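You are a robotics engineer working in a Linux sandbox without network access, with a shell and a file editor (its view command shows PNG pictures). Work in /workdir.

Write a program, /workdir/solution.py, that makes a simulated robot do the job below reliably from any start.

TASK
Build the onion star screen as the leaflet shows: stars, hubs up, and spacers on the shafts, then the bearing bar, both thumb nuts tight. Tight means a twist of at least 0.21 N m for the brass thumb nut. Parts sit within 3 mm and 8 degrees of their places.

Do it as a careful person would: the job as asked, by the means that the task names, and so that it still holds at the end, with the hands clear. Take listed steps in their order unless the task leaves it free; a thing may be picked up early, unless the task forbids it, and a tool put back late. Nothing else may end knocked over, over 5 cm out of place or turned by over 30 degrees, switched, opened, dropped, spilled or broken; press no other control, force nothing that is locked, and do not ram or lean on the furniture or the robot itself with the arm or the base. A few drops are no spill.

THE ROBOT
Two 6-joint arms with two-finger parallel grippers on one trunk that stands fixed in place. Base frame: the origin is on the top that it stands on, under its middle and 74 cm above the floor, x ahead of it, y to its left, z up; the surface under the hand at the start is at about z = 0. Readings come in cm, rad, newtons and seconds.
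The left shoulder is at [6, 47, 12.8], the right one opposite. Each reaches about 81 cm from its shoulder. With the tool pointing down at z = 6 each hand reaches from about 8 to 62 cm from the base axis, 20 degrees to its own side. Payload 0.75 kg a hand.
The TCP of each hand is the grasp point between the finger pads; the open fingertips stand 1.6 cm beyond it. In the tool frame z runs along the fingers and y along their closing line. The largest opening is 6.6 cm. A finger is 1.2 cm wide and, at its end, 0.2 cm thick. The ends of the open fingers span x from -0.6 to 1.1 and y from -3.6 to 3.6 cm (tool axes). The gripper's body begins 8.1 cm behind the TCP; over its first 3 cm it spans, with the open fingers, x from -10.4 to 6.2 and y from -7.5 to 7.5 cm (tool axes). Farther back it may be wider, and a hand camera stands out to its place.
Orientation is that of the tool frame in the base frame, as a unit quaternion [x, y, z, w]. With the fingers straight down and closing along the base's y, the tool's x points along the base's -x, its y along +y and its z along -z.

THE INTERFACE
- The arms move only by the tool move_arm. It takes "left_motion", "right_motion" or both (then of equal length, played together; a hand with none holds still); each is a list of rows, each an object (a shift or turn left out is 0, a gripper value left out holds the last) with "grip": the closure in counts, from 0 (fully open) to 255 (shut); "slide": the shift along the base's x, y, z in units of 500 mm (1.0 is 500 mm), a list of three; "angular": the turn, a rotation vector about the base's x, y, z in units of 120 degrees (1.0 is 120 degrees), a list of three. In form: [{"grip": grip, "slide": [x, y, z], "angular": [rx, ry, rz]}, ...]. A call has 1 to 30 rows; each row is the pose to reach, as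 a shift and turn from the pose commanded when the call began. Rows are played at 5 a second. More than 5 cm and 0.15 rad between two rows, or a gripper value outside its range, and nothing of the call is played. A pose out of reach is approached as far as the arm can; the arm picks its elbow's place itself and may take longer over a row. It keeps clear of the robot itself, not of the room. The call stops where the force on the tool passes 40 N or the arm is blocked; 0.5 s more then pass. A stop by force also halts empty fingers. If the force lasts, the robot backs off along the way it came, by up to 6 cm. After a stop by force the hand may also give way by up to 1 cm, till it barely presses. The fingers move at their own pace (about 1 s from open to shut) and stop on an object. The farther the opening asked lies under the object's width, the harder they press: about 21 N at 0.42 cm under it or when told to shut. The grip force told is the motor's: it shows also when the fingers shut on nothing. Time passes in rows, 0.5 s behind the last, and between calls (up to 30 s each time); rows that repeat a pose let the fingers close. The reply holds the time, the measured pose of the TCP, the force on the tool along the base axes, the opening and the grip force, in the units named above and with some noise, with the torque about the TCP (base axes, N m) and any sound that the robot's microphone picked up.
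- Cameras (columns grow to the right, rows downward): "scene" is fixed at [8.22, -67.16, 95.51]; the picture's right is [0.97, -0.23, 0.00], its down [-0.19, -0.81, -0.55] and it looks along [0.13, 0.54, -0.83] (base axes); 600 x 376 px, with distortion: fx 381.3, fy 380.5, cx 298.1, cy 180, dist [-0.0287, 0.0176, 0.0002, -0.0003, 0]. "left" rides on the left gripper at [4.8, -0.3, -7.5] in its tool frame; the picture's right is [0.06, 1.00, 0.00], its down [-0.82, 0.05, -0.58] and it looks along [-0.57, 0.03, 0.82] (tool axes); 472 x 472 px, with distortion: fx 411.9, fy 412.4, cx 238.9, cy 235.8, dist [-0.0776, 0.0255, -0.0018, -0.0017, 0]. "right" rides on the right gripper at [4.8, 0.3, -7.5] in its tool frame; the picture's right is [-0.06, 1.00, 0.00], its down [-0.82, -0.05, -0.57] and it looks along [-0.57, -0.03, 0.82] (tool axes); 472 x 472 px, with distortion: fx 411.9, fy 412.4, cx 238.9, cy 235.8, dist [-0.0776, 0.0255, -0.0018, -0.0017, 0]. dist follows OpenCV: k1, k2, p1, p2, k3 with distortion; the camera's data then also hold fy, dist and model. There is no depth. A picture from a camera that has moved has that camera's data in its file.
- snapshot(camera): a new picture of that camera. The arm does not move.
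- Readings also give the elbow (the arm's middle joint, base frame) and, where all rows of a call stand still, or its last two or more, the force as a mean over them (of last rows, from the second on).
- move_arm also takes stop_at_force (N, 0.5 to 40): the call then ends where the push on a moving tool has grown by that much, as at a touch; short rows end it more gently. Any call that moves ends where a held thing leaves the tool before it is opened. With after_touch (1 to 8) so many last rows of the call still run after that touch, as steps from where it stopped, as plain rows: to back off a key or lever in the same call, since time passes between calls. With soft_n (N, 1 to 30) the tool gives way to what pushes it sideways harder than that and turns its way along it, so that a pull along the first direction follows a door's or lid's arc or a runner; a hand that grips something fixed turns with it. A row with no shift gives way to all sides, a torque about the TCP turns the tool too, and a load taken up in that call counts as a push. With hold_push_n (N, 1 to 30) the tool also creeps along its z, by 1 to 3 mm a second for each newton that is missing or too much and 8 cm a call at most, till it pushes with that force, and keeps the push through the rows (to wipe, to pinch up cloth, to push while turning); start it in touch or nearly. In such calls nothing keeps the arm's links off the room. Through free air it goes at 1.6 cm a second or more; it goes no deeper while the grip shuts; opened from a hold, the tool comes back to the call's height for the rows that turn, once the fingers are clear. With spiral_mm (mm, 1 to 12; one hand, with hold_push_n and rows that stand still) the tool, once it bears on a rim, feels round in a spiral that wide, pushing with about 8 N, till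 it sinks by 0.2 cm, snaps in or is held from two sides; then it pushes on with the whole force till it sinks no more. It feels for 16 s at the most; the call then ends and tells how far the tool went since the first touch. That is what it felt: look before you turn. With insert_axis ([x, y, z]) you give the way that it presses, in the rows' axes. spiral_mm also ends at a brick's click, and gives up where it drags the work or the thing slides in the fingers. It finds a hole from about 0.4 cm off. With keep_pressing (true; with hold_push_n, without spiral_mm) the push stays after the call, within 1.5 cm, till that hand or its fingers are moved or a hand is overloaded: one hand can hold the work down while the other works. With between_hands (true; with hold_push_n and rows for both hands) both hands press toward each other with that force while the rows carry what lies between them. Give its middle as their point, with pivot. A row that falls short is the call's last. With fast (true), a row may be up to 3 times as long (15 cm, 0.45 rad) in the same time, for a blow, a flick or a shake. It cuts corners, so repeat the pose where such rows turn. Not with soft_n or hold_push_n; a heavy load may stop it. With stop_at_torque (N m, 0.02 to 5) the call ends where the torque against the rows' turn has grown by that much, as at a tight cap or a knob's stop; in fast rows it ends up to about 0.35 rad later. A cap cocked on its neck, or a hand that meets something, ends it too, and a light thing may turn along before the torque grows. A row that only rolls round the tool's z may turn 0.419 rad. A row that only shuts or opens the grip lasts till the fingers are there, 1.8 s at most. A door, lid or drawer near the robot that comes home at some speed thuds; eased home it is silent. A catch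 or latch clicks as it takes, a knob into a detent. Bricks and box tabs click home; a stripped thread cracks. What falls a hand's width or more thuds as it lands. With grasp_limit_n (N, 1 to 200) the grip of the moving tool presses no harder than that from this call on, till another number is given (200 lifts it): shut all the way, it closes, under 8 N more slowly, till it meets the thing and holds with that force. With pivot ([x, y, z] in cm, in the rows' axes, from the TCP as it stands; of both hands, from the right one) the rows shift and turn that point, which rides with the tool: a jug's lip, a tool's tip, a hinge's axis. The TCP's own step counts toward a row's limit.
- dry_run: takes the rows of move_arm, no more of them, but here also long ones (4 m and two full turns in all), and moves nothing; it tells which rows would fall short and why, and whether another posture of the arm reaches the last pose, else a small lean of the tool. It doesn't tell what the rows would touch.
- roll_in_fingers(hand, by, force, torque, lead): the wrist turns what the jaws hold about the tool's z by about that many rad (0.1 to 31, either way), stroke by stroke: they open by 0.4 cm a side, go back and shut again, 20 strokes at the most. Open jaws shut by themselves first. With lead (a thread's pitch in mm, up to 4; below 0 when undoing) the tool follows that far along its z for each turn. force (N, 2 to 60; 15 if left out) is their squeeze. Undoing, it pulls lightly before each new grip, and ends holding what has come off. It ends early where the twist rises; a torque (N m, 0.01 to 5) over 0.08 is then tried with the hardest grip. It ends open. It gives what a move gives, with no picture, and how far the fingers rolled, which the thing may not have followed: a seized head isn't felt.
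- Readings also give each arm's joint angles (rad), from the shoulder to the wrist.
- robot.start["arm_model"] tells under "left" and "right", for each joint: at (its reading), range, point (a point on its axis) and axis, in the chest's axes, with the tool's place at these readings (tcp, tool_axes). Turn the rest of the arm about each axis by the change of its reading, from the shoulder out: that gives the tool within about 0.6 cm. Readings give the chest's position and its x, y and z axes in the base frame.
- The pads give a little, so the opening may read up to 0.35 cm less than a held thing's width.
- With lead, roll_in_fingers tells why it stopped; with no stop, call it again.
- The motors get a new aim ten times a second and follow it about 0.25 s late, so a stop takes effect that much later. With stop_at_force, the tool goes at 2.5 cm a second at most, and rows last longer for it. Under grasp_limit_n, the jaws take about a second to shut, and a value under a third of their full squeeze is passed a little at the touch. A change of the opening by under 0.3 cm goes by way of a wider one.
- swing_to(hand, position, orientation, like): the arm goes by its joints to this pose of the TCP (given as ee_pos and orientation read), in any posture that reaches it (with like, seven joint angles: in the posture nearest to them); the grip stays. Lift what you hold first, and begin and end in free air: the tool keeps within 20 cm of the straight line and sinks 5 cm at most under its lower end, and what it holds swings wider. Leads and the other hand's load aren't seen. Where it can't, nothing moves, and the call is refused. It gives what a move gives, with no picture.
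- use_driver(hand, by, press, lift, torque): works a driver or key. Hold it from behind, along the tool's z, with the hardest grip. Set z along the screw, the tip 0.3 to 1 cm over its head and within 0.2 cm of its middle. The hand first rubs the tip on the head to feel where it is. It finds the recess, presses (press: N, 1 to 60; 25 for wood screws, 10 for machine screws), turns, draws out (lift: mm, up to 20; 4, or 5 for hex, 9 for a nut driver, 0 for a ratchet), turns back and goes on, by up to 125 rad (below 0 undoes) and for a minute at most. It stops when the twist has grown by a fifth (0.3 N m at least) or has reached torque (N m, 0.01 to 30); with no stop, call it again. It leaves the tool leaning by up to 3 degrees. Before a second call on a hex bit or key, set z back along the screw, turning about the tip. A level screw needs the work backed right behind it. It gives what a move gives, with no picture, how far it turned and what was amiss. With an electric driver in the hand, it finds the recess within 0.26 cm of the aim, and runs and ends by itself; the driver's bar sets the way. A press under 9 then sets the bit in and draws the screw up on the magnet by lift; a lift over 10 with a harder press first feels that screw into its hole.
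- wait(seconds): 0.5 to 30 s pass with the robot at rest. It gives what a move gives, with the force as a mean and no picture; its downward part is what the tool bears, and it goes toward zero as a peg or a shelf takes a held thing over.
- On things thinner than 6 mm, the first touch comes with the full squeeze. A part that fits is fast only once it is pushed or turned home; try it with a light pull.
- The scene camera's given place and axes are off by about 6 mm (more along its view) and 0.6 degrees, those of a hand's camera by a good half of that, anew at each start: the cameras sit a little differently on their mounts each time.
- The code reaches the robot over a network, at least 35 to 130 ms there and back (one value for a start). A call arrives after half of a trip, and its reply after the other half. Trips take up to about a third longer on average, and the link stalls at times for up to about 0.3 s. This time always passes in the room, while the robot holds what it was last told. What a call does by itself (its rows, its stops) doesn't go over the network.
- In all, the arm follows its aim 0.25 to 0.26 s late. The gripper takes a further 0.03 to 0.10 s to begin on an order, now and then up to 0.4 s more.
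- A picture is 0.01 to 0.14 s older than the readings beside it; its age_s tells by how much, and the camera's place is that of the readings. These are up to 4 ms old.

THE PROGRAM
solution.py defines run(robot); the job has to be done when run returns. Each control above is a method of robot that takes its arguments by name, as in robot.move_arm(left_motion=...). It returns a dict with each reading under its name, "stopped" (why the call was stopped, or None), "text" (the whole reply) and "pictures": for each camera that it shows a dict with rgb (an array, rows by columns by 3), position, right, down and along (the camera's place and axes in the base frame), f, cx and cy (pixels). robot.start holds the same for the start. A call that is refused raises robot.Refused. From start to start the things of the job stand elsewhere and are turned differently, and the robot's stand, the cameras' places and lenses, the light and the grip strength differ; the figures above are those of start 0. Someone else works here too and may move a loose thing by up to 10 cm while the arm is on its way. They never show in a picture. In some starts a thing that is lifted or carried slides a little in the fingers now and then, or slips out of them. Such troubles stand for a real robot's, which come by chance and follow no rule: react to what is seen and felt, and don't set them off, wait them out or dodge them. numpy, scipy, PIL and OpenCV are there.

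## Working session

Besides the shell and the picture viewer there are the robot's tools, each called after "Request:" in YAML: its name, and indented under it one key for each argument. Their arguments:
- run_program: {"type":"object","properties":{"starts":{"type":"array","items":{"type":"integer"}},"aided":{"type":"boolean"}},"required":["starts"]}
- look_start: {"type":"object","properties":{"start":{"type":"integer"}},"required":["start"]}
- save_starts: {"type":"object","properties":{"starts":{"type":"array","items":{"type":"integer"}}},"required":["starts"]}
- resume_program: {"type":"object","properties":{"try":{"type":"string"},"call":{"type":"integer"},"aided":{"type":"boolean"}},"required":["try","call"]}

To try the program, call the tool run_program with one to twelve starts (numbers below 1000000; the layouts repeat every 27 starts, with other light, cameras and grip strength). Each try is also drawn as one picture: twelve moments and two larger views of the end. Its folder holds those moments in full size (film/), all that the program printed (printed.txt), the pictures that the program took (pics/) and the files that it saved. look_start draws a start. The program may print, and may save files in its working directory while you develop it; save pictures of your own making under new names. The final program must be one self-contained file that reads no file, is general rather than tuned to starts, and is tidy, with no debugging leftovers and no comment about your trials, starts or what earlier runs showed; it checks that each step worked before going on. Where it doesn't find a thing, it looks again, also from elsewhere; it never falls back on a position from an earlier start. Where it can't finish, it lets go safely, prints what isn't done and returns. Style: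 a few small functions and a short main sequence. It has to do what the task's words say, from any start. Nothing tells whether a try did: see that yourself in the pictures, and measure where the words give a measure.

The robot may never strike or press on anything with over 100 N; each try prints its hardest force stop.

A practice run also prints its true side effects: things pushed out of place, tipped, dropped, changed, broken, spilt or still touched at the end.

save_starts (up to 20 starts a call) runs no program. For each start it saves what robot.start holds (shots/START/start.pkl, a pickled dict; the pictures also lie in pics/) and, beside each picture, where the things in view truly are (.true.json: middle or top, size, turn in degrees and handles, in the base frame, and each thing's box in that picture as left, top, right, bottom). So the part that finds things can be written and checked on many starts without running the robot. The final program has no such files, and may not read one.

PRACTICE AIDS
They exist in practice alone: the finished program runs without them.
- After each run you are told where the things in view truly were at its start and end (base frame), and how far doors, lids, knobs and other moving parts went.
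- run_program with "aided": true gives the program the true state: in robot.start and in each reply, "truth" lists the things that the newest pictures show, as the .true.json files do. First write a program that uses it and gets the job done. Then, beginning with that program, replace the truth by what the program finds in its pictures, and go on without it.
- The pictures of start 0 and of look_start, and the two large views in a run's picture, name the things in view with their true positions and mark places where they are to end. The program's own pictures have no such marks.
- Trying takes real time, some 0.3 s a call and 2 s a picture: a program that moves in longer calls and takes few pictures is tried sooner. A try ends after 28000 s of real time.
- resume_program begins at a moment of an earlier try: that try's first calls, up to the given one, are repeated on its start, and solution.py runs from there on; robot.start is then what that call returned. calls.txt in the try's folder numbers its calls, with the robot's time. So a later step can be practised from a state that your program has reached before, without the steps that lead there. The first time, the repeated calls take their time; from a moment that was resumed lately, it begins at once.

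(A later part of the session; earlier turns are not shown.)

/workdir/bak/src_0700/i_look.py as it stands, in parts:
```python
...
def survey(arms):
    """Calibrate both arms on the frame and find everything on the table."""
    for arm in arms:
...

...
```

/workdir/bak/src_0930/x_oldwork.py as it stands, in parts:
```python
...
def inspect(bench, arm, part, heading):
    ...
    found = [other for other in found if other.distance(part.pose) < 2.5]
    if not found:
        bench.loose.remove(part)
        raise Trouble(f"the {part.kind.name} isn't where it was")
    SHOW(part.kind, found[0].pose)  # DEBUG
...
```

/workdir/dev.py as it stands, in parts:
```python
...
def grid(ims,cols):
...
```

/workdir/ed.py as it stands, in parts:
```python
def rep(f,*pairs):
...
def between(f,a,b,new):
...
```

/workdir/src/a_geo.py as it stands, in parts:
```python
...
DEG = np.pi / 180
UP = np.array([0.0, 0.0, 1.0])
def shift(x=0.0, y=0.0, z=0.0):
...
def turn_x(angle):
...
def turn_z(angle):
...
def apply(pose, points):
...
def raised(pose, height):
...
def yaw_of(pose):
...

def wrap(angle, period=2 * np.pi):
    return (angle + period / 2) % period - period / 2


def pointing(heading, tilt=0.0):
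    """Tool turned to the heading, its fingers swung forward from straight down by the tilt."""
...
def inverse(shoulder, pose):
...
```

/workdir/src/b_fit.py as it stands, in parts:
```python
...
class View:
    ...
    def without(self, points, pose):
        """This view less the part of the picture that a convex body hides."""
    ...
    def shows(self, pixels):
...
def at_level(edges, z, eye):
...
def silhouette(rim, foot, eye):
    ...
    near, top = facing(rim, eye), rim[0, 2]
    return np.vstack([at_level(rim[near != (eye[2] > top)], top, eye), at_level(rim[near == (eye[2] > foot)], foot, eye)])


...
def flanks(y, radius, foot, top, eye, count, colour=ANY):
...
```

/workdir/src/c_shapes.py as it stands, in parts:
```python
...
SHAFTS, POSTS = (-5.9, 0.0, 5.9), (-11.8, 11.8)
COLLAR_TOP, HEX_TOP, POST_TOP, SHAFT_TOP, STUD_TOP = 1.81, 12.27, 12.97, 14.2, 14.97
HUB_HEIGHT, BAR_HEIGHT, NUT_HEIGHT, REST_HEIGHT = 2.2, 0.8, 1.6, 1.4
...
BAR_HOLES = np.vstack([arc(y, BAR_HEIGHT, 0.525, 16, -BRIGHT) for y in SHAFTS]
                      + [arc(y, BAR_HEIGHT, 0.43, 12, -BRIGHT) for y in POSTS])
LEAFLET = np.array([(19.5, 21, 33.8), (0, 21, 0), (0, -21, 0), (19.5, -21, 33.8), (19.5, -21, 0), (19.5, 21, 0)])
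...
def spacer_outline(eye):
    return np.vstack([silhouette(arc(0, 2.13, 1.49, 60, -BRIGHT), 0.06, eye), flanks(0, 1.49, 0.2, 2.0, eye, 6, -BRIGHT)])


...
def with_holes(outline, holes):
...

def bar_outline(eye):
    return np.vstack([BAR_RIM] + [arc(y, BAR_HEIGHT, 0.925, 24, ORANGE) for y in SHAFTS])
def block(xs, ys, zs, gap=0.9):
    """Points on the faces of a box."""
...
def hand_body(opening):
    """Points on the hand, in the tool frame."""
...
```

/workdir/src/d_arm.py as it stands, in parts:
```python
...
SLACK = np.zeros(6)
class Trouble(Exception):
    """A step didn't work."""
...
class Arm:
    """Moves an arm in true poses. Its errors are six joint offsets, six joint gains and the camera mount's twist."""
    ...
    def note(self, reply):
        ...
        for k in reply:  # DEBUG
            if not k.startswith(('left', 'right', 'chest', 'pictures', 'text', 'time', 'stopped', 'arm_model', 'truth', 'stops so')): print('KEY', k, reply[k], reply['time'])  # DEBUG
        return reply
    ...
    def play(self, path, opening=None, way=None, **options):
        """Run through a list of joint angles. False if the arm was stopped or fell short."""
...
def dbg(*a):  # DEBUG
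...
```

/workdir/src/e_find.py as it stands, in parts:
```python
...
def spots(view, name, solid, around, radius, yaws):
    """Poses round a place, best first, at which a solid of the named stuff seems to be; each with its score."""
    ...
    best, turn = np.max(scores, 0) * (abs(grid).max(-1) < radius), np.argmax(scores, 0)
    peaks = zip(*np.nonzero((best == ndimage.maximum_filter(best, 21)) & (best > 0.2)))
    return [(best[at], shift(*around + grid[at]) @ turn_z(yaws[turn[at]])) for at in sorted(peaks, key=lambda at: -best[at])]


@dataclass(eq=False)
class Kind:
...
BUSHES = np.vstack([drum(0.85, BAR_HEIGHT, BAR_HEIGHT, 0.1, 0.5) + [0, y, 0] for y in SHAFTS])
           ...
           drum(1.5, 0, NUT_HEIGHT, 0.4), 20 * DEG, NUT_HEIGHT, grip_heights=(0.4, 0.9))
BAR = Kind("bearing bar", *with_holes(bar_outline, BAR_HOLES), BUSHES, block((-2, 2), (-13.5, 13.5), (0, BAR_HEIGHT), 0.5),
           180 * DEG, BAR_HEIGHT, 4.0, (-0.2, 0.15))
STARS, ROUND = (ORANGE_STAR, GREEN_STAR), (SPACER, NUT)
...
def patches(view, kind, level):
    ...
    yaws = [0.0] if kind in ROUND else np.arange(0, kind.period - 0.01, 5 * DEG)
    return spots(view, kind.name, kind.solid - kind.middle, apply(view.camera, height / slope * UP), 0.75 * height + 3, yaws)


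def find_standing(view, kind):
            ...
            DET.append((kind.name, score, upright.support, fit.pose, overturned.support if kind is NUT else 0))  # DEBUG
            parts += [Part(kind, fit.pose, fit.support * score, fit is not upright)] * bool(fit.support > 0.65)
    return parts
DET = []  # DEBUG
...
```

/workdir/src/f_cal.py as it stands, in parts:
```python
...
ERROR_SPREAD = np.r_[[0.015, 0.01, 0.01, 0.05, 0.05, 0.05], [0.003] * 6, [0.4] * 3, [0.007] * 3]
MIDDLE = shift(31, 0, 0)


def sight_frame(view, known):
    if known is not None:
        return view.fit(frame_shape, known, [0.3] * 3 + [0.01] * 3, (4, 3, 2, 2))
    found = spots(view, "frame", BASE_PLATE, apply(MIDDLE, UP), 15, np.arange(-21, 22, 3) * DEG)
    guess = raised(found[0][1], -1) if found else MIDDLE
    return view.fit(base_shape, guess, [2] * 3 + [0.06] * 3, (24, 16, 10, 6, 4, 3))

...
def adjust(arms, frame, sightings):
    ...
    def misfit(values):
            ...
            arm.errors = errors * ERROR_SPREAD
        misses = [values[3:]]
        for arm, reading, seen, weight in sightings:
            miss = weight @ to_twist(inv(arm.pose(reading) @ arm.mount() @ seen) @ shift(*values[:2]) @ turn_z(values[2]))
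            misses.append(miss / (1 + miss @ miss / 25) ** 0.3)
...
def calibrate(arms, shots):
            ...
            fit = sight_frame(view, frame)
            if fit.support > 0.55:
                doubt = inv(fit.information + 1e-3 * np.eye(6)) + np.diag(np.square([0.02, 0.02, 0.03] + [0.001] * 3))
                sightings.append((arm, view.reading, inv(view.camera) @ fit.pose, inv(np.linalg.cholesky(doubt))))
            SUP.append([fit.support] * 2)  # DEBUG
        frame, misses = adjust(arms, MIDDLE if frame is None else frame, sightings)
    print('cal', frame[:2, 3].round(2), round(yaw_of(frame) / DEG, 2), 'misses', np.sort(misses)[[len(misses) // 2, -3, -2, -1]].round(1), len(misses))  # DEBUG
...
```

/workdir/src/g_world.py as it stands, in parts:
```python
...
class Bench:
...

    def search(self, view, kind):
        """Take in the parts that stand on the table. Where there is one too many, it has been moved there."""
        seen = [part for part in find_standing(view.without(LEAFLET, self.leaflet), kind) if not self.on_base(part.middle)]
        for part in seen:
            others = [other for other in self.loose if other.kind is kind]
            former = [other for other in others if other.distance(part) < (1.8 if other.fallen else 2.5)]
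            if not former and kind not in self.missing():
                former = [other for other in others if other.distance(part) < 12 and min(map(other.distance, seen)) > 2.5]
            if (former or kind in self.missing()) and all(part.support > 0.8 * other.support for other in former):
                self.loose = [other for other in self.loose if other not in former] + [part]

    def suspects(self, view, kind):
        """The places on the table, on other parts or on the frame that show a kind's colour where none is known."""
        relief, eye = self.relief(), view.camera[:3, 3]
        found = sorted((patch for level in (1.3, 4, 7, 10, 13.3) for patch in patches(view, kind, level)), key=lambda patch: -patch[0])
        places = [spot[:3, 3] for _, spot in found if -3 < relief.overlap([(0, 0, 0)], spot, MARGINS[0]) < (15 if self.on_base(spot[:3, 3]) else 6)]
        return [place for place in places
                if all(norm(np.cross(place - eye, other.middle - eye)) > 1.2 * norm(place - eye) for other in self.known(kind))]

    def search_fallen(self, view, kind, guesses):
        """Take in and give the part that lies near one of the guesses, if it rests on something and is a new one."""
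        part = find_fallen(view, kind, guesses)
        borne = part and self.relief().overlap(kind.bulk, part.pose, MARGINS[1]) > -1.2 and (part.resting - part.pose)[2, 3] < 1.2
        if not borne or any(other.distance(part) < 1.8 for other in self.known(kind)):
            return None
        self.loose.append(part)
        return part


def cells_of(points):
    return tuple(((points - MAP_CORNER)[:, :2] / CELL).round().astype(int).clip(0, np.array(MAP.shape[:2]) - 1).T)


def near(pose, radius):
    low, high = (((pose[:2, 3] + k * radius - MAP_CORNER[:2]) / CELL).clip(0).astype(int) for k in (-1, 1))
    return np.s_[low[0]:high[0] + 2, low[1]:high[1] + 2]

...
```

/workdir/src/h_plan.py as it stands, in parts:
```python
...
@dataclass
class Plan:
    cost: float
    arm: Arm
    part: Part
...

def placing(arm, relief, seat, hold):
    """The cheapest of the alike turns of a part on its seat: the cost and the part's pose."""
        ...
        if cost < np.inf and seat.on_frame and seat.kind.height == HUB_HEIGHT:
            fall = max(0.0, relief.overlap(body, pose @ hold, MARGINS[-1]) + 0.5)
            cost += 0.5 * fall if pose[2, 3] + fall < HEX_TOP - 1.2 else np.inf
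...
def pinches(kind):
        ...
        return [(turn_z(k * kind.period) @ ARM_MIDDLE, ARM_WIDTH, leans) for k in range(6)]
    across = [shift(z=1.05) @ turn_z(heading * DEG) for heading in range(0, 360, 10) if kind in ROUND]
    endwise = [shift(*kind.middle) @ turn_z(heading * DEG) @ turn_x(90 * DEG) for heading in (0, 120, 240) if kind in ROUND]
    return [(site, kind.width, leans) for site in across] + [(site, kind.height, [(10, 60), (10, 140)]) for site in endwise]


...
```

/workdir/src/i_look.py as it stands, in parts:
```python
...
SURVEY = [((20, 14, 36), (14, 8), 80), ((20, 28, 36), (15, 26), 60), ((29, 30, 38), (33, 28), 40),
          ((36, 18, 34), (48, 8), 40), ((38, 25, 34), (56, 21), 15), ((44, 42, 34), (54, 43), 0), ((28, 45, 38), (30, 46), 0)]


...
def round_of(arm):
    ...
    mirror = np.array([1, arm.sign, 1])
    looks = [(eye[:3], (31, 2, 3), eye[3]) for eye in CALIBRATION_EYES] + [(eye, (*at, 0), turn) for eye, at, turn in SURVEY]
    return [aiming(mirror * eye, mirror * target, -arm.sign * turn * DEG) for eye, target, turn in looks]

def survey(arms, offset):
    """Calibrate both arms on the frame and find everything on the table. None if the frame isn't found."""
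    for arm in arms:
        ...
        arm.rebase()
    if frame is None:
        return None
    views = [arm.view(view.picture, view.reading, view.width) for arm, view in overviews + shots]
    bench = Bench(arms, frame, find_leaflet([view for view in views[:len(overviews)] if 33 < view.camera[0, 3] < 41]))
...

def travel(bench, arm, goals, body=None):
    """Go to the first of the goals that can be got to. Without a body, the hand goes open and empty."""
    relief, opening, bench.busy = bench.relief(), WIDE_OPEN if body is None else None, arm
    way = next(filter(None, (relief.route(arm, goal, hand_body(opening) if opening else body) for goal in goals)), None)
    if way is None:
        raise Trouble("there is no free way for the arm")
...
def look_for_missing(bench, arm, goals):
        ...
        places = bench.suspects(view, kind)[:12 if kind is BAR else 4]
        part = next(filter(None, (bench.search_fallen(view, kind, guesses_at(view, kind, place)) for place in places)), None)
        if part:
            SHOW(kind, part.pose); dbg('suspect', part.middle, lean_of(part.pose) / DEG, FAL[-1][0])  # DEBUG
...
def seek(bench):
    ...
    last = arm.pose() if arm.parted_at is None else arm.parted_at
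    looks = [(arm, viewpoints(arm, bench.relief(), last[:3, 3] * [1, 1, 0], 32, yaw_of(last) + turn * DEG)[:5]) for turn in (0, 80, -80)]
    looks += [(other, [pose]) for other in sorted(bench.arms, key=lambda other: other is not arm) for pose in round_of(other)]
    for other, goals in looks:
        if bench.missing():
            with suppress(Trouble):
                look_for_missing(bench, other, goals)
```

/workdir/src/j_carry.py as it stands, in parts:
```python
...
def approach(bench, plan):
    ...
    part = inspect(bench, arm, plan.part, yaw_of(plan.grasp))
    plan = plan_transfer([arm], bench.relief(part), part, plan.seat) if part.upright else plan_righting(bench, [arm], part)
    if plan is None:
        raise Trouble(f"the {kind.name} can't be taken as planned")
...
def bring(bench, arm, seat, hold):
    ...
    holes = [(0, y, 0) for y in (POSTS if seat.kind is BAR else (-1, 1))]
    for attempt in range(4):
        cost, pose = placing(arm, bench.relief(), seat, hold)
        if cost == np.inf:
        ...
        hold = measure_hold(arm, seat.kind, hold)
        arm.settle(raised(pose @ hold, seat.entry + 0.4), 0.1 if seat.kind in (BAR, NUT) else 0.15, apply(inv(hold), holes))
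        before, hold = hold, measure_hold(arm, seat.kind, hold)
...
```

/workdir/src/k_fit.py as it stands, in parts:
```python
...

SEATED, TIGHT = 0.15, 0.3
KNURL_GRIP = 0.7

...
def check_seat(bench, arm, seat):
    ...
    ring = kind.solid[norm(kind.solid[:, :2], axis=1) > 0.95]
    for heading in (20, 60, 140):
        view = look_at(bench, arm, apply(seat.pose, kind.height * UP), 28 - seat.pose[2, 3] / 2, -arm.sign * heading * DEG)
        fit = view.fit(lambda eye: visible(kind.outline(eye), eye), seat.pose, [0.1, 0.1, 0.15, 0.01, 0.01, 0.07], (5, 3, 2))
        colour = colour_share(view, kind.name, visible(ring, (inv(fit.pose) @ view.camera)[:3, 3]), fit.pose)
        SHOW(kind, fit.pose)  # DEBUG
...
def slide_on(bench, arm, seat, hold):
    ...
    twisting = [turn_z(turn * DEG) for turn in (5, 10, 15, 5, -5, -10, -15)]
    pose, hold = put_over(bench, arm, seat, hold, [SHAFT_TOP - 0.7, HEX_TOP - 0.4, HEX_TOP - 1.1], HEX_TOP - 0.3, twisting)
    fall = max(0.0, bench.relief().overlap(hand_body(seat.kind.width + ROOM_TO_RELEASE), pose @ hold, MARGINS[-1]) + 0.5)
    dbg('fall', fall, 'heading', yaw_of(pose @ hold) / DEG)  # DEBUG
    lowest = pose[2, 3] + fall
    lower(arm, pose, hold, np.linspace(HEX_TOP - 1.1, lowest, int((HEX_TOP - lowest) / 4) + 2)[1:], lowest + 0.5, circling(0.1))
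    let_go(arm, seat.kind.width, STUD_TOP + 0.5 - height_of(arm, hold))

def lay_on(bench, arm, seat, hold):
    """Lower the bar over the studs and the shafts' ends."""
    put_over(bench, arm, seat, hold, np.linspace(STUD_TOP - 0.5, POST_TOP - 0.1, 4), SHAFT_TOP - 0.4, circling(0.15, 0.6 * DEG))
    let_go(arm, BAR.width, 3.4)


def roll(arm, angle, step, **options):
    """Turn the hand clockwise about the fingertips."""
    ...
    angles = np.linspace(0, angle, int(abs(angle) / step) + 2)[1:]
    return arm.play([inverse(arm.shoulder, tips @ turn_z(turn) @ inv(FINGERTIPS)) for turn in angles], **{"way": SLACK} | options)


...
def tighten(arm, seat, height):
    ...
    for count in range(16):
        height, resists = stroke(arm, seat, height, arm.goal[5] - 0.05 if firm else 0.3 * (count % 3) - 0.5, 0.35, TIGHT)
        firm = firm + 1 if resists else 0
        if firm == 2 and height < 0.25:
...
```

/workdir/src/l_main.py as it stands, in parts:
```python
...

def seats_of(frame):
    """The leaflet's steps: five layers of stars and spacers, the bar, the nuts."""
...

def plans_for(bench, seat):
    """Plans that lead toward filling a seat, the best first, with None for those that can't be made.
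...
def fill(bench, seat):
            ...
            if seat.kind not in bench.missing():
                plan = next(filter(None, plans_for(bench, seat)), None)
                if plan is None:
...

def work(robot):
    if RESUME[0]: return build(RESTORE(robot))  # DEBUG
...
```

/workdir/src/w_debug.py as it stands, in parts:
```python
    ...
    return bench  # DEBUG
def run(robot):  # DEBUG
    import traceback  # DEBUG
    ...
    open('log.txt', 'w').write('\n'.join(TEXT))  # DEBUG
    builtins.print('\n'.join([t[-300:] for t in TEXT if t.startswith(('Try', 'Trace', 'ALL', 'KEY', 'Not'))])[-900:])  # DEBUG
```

View /workdir/view/b.png

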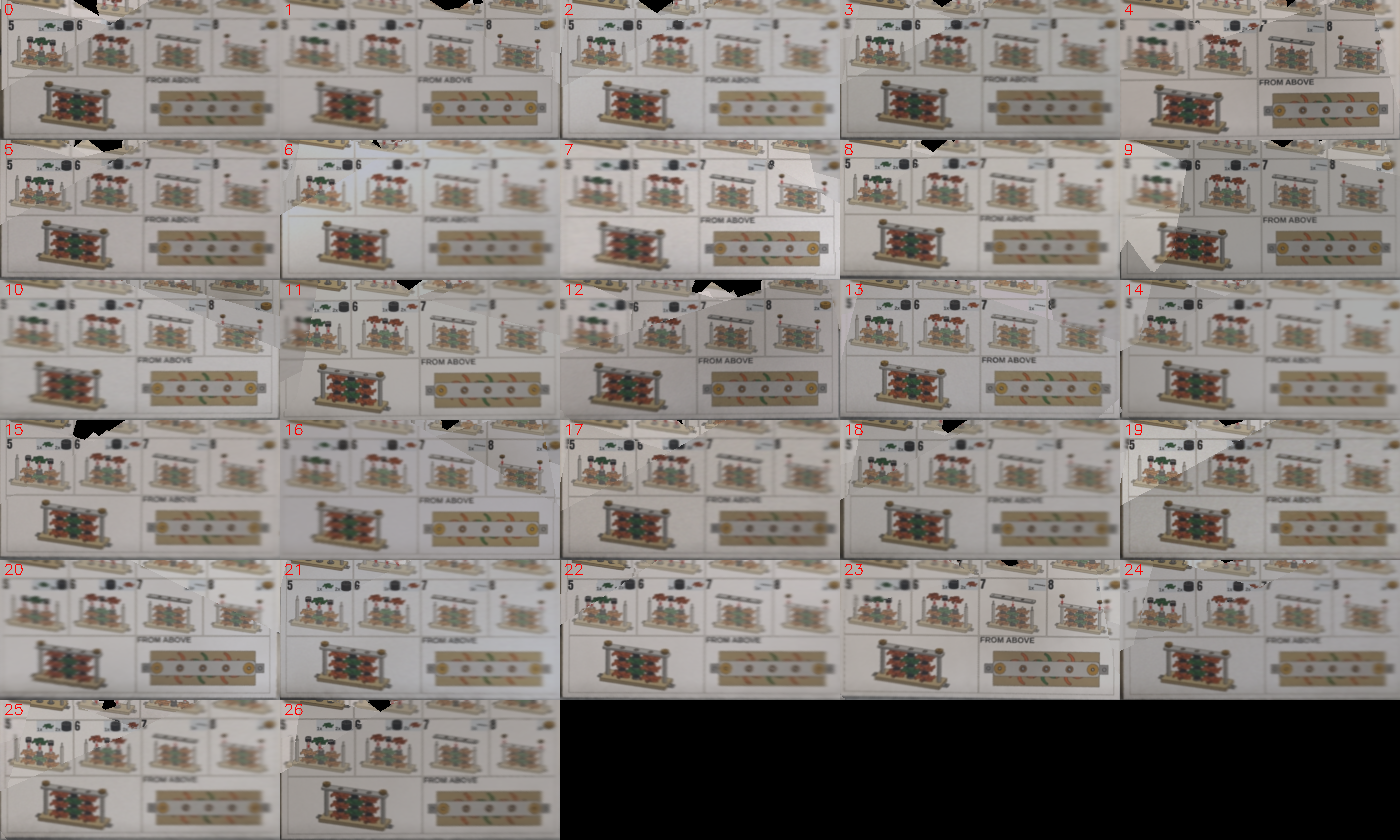

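```bash
cd /workdir && export OMP_NUM_THREADS=1 && python - <<'EOF'
from ed import *
s=open('src/a_geo.py').read()
open('src/a_geo.py','w').write('''"""Builds the onion star screen: five layers of stars and spacers, the bearing bar, two thumb nuts.

Both hand cameras first look at the empty frame, which tells where it is and how far the arms' readings are off,
and then at the table. Each part is looked at again before it is taken, measured in the fingers, lowered onto its
seat and checked there. A part that has been moved or has slipped is searched for and, if need be, set upright.
"""
'''+s.rstrip('\n')+'\n')
rep('a_geo.py','''def wrap(angle, period=2 * np.pi):
    return (angle + period / 2) % period - period / 2


''','')
rep('b_fit.py','''top, eye), at_level(rim[near == (eye[2] > foot)], foot, eye)])''','''top, eye),
                      at_level(rim[near == (eye[2] > foot)], foot, eye)])''')
rep('c_shapes.py','''0.06, eye), flanks(0, 1.49''','''0.06, eye),
                      flanks(0, 1.49''','def bar_outline(eye):','def bar_outline(_eye):')
rep('e_find.py','''    peaks = zip(*np.nonzero((best == ndimage.maximum_filter(best, 21)) & (best > 0.2)))
    return [(best[at], shift(*around + grid[at]) @ turn_z(yaws[turn[at]])) for at in sorted(peaks, key=lambda at: -best[at])]
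''','''    peaks = zip(*np.nonzero((best == ndimage.maximum_filter(best, 21)) & (best > 0.2)))
    return [(best[at], shift(*around + grid[at]) @ turn_z(yaws[turn[at]]))
            for at in sorted(peaks, key=lambda at: -best[at])]
''','''BAR = Kind("bearing bar", *with_holes(bar_outline, BAR_HOLES), BUSHES, block((-2, 2), (-13.5, 13.5), (0, BAR_HEIGHT), 0.5),
           180 * DEG,''','''BAR = Kind("bearing bar", *with_holes(bar_outline, BAR_HOLES), BUSHES,
           block((-2, 2), (-13.5, 13.5), (0, BAR_HEIGHT), 0.5), 180 * DEG,''',
'''    return spots(view, kind.name, kind.solid - kind.middle, apply(view.camera, height / slope * UP), 0.75 * height + 3, yaws)
''','''    centre = apply(view.camera, height / slope * UP)
    return spots(view, kind.name, kind.solid - kind.middle, centre, 0.75 * height + 3, yaws)
''','''            parts += [Part(kind, fit.pose, fit.support * score, fit is not upright)] * bool(fit.support > 0.65)
''','''            if fit.support > 0.65:
                parts.append(Part(kind, fit.pose, fit.support * score, fallen=fit is not upright))
''')
rep('f_cal.py','MIDDLE = shift(31, 0, 0)','TABLE_MIDDLE = shift(31, 0, 0)',
'''def sight_frame(view, known):
''','''def sight_frame(view, known):
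    """Fit the whole frame near its known pose, or else its wooden base where that shows. None if it doesn't."""
''','apply(MIDDLE, UP)','apply(TABLE_MIDDLE, UP)',
'''    guess = raised(found[0][1], -1) if found else MIDDLE
    return view.fit(base_shape, guess, [2] * 3''','''    if not found:
        return None
    return view.fit(base_shape, raised(found[0][1], -1), [2] * 3''',
'''        misses = [values[3:]]
''','''        misses, pose = [values[3:]], shift(*values[:2]) @ turn_z(values[2])
''','@ seen) @ shift(*values[:2]) @ turn_z(values[2]))','@ seen) @ pose)',
'            if fit.support > 0.55:','            if fit and fit.support > 0.55:',
'            SUP.append([fit.support] * 2)  # DEBUG\n','            SUP.append([fit.support if fit else 0] * 2)  # DEBUG\n',
'adjust(arms, MIDDLE if','adjust(arms, TABLE_MIDDLE if')
between('g_world.py','    def search(self','def cells_of','''    def search(self, view, kind):
        """Take in the parts that stand on the table. Where there is one too many, it has been moved there."""
        seen = find_standing(view.without(LEAFLET, self.leaflet), kind)
        seen = [part for part in seen if not self.on_base(part.middle)]
        for part in seen:
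            others = [other for other in self.loose if other.kind is kind and other.distance(part) < 12]
            former = [other for other in others if other.distance(part) < (1.8 if other.fallen else 2.5)]
            if not former and kind not in self.missing():
                former = [other for other in others if min(map(other.distance, seen)) > 2.5]
            if (former or kind in self.missing()) and all(part.support > 0.8 * other.support for other in former):
                self.loose = [other for other in self.loose if other not in former] + [part]

    def suspects(self, view, kind):
        """The places on the table, on other parts or on the frame that show a kind's colour where none is known."""
        relief, eye, places = self.relief(), view.camera[:3, 3], []
        found = [patch for level in (1.3, 4, 7, 10, 13.3) for patch in patches(view, kind, level)]
        for _, spot in sorted(found, key=lambda patch: -patch[0]):
            place, depth = spot[:3, 3], relief.overlap([(0, 0, 0)], spot, MARGINS[0])
            ray = (place - eye) / norm(place - eye)
            new = all(norm(np.cross(ray, other.middle - eye)) > 1.2 for other in self.known(kind))
            if new and -3 < depth < (15 if self.on_base(place) else 6):
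                places.append(place)
        return places

    def search_fallen(self, view, kind, guesses):
        """Take in and give the part that lies near one of the guesses, if it rests on something and is a new one."""
        part = find_fallen(view, kind, guesses)
        if (part is None or (part.resting - part.pose)[2, 3] > 1.2
                or self.relief().overlap(kind.bulk, part.pose, MARGINS[1]) < -1.2
                or any(other.distance(part) < 1.8 for other in self.known(kind))):
            return None
        self.loose.append(part)
        return part


''')
rep('h_plan.py','''    across = [shift(z=1.05) @ turn_z(heading * DEG) for heading in range(0, 360, 10) if kind in ROUND]
    endwise = [shift(*kind.middle) @ turn_z(heading * DEG) @ turn_x(90 * DEG) for heading in (0, 120, 240) if kind in ROUND]
    return [(site, kind.width, leans) for site in across] + [(site, kind.height, [(10, 60), (10, 140)]) for site in endwise]
''','''    across = [(shift(z=1.05) @ turn_z(heading * DEG), kind.width, leans) for heading in range(0, 360, 10)]
    endwise = [(shift(*kind.middle) @ turn_z(heading * DEG) @ turn_x(90 * DEG), kind.height, [(10, 60), (10, 140)])
               for heading in (0, 120, 240)]
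    return across + endwise if kind in ROUND else []
''','''def placing(arm, relief, seat, hold):''','''def shortfall(relief, kind, release):
    """How far above a part's seat the hand has to stop, to keep clear of the shafts."""
    return max(0.0, relief.overlap(hand_body(kind.width + ROOM_TO_RELEASE), release, MARGINS[-1]) + 0.5)


def placing(arm, relief, seat, hold):''','fall = max(0.0, relief.overlap(body, pose @ hold, MARGINS[-1]) + 0.5)','fall = shortfall(relief, seat.kind, pose @ hold)',
'''class Plan:
''','''class Plan:
    """Which arm takes which part, by what hold and across what width, to which seat."""
''')
rep('i_look.py','''((44, 42, 34), (54, 43), 0), ((28, 45, 38), (30, 46), 0)]''','''((44, 42, 34), (54, 43), 0),
          ((28, 45, 38), (30, 46), 0)]''',
'''for eye in CALIBRATION_EYES] + [(eye, (*at, 0), turn) for eye, at, turn in SURVEY]''','''for eye in CALIBRATION_EYES]
    looks += [(eye, (*target, 0), turn) for eye, target, turn in SURVEY]''',
'''        part = next(filter(None, (bench.search_fallen(view, kind, guesses_at(view, kind, place)) for place in places)), None)
''','''        part = first_of(bench.search_fallen(view, kind, guesses_at(view, kind, place)) for place in places)
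''','''    way = next(filter(None, (relief.route(arm, goal, hand_body(opening) if opening else body) for goal in goals)), None)
''','''    way = first_of(relief.route(arm, goal, hand_body(opening) if opening else body) for goal in goals)
''','''def travel(bench''','''def first_of(options):
    return next(filter(None, options), None)


def travel(bench''',
'''    looks = [(arm, viewpoints(arm, bench.relief(), last[:3, 3] * [1, 1, 0], 32, yaw_of(last) + turn * DEG)[:5]) for turn in (0, 80, -80)]
    looks += [(other, [pose]) for other in sorted(bench.arms, key=lambda other: other is not arm) for pose in round_of(other)]
''','''    looks = [(arm, viewpoints(arm, bench.relief(), last[:3, 3] * [1, 1, 0], 32, yaw_of(last) + turn * DEG)[:5])
             for turn in (0, 80, -80)]
    for other in sorted(bench.arms, key=lambda other: other is not arm):
        looks += [(other, [pose]) for pose in round_of(other)]
''')
rep('j_carry.py','''    plan = plan_transfer([arm], bench.relief(part), part, plan.seat) if part.upright else plan_righting(bench, [arm], part)
''','''    if part.upright:
        plan = plan_transfer([arm], bench.relief(part), part, plan.seat)
    else:
        plan = plan_righting(bench, [arm], part)
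''','''    for attempt in range(4):
''','''    tolerance = 0.1 if seat.kind in (BAR, NUT) else 0.15
    for _ in range(4):
''','0.4), 0.1 if seat.kind in (BAR, NUT) else 0.15, apply','0.4), tolerance, apply')
rep('k_fit.py','''    for heading in (20, 60, 140):
        view = look_at(bench, arm, apply(seat.pose, kind.height * UP), 28 - seat.pose[2, 3] / 2, -arm.sign * heading * DEG)
        fit = view.fit(lambda eye: visible(kind.outline(eye), eye), seat.pose, [0.1, 0.1, 0.15, 0.01, 0.01, 0.07], (5, 3, 2))
''','''    top, spread = apply(seat.pose, kind.height * UP), [0.1, 0.1, 0.15, 0.01, 0.01, 0.07]
    for heading in (20, 60, 140):
        view = look_at(bench, arm, top, 28 - seat.pose[2, 3] / 2, -arm.sign * heading * DEG)
        fit = view.fit(lambda eye: visible(kind.outline(eye), eye), seat.pose, spread, (5, 3, 2))
''','''    pose, hold = put_over(bench, arm, seat, hold, [SHAFT_TOP - 0.7, HEX_TOP - 0.4, HEX_TOP - 1.1], HEX_TOP - 0.3, twisting)
    fall = max(0.0, bench.relief().overlap(hand_body(seat.kind.width + ROOM_TO_RELEASE), pose @ hold, MARGINS[-1]) + 0.5)
    dbg('fall', fall, 'heading', yaw_of(pose @ hold) / DEG)  # DEBUG
    lowest = pose[2, 3] + fall
    lower(arm, pose, hold, np.linspace(HEX_TOP - 1.1, lowest, int((HEX_TOP - lowest) / 4) + 2)[1:], lowest + 0.5, circling(0.1))
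''','''    entering = [SHAFT_TOP - 0.7, HEX_TOP - 0.4, HEX_TOP - 1.1]
    pose, hold = put_over(bench, arm, seat, hold, entering, HEX_TOP - 0.3, twisting)
    lowest = pose[2, 3] + shortfall(bench.relief(), seat.kind, pose @ hold)
    dbg('fall', lowest - pose[2, 3], 'heading', yaw_of(pose @ hold) / DEG)  # DEBUG
    sliding = np.linspace(entering[-1], lowest, int((HEX_TOP - lowest) / 4) + 2)[1:]
    lower(arm, pose, hold, sliding, lowest + 0.5, circling(0.1))
''','''    put_over(bench, arm, seat, hold, np.linspace(STUD_TOP - 0.5, POST_TOP - 0.1, 4), SHAFT_TOP - 0.4, circling(0.15, 0.6 * DEG))
''','''    heights = np.linspace(STUD_TOP - 0.5, POST_TOP - 0.1, 4)
    put_over(bench, arm, seat, hold, heights, SHAFT_TOP - 0.4, circling(0.15, 0.6 * DEG))
''','def roll(arm, angle, step, **options):','def roll(arm, angle, step, way=SLACK, **options):',
'''    return arm.play([inverse(arm.shoulder, tips @ turn_z(turn) @ inv(FINGERTIPS)) for turn in angles], **{"way": SLACK} | options)
''','''    path = [inverse(arm.shoulder, tips @ turn_z(turn) @ inv(FINGERTIPS)) for turn in angles]
    return arm.play(path, way=way, **options)
''','''        height, resists = stroke(arm, seat, height, arm.goal[5] - 0.05 if firm else 0.3 * (count % 3) - 0.5, 0.35, TIGHT)
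''','''        wrist = arm.goal[5] - 0.05 if firm else 0.3 * (count % 3) - 0.5
        height, resists = stroke(arm, seat, height, wrist, 0.35, TIGHT)
''','SEATED, TIGHT = 0.15, 0.3\n','SEATED, TIGHT = 0.15, 0.3  # N m\n')
between('l_main.py','def seats_of','def plans_for','''EVEN_LAYER = ((SPACER, SHAFTS[1]), (ORANGE_STAR, SHAFTS[0]), (ORANGE_STAR, SHAFTS[2]))
ODD_LAYER = ((SPACER, SHAFTS[0]), (SPACER, SHAFTS[2]), (GREEN_STAR, SHAFTS[1]))


def seats_of(frame):
    """The leaflet's steps: five layers of stars and spacers, the bar, the nuts."""
    seats, bar_top = [], POST_TOP + BAR_HEIGHT
    for number, layer in enumerate([EVEN_LAYER, ODD_LAYER] * 2 + [EVEN_LAYER]):
        z = COLLAR_TOP + number * HUB_HEIGHT
        seats += [Seat(kind, frame @ shift(0, y, z), SHAFT_TOP - z) for kind, y in layer]
    seats.append(Seat(BAR, raised(frame, POST_TOP), STUD_TOP - POST_TOP))
    return seats + [Seat(NUT, frame @ shift(0, y, bar_top), STUD_TOP - bar_top) for y in POSTS]


''')
rep('l_main.py','plan = next(filter(None, plans_for(bench, seat)), None)','plan = first_of(plans_for(bench, seat))')
between('l_main.py','def work(robot)',None,'''def prepare(arms):
    """Survey the bench, from other places if that doesn't work. None if the frame isn't found."""
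    for offset in (shift(), shift(-2, 0, 3), shift(2, 0, 2)):
        with suppress(Trouble):
            return survey(arms, offset)
    return None


def run(robot):
    if RESUME[0]: globals()['prepare'] = lambda arms: RESTORE(robot); globals()['Arm'].__init__ = lambda *a: None  # DEBUG
    bench = prepare([Arm(robot, "left"), Arm(robot, "right")])
    if bench is None:
        print("Not done: the frame wasn't found, so nothing is built.")
        return
    seats = seats_of(bench.frame)
    seats = seats[len(bench.fitted):]  # DEBUG
    while seats and fill(bench, seats[0]):
        seats.pop(0)
    with suppress(Trouble):
        park(bench)
    if seats:
        print("Not done: still to be fitted are", ", ".join(seat.kind.name for seat in seats))
    else: print('ALL DONE')  # DEBUG
''')
rep('i_look.py','''everything on the table. None if the frame isn't found."""''','''everything on the table."""''','''    if frame is None:
        return None
''','''    if frame is None:
        raise Trouble("the frame isn't seen well enough")
''')
rep('w_debug.py','def run(robot):  # DEBUG','work = run  # DEBUG\ndef run(robot):  # DEBUG',"t.startswith(('Try', 'Trace', 'ALL', 'KEY', 'Not'))","t.startswith(('Try', 'Trace', 'ALL', 'Not'))")
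rep('d_arm.py',"'truth', 'stops so')): print","'truth', 'stops so', 'taken')): print")
EOF
cat > final.sh <<'EOF'
#!/bin/bash
cd /workdir; cat src/[a-l]_*.py | grep -v '# DEBUG$' > solution.py; python lint.py solution.py
EOF
chmod +x final.sh; ./final.sh; python -c "
import importlib.util as u;s=u.spec_from_file_location('s','solution.py');m=u.module_from_spec(s);import sys;sys.modules['s']=m;s.loader.exec_module(m);print(m.run)"; ./build.sh; cat stats.py | head -30
```

```text
unused local bar_outline ['_eye']
unused []
undefined set()
1545 lines 153 functions
<function run at 0x7fce22710180>
1625 solution.py
from dev import *
import json,glob
for k in range(27):
    st=pickle.load(open(f'shots/{k}/start.pkl','rb'));th={}
    for f in glob.glob(f'shots/{k}/pics/*.true.json'):
        for t in json.load(open(f))['things']: th[tuple(t['centre'])]=t
    d=[min(norm(np.array(c[:2])-SH[s][:2]) for s in SH) for c in th]
    print(k,st['chest position'],st['chest axes'][0],len(th),'reach %.0f..%.0f'%(min(d),max(d)),{t['foot_top_z'][0] for t in th.values()},[t['centre'][:2] for t in th.values() if 'nut' in t['name']],st['left_ee_pos'],st['right_ee_pos'],{t['name'] for t in th.values()}-{'cleaning star','hex spacer','bearing bar','brass thumb nut'})
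print(st['arm_model']['left'])
```

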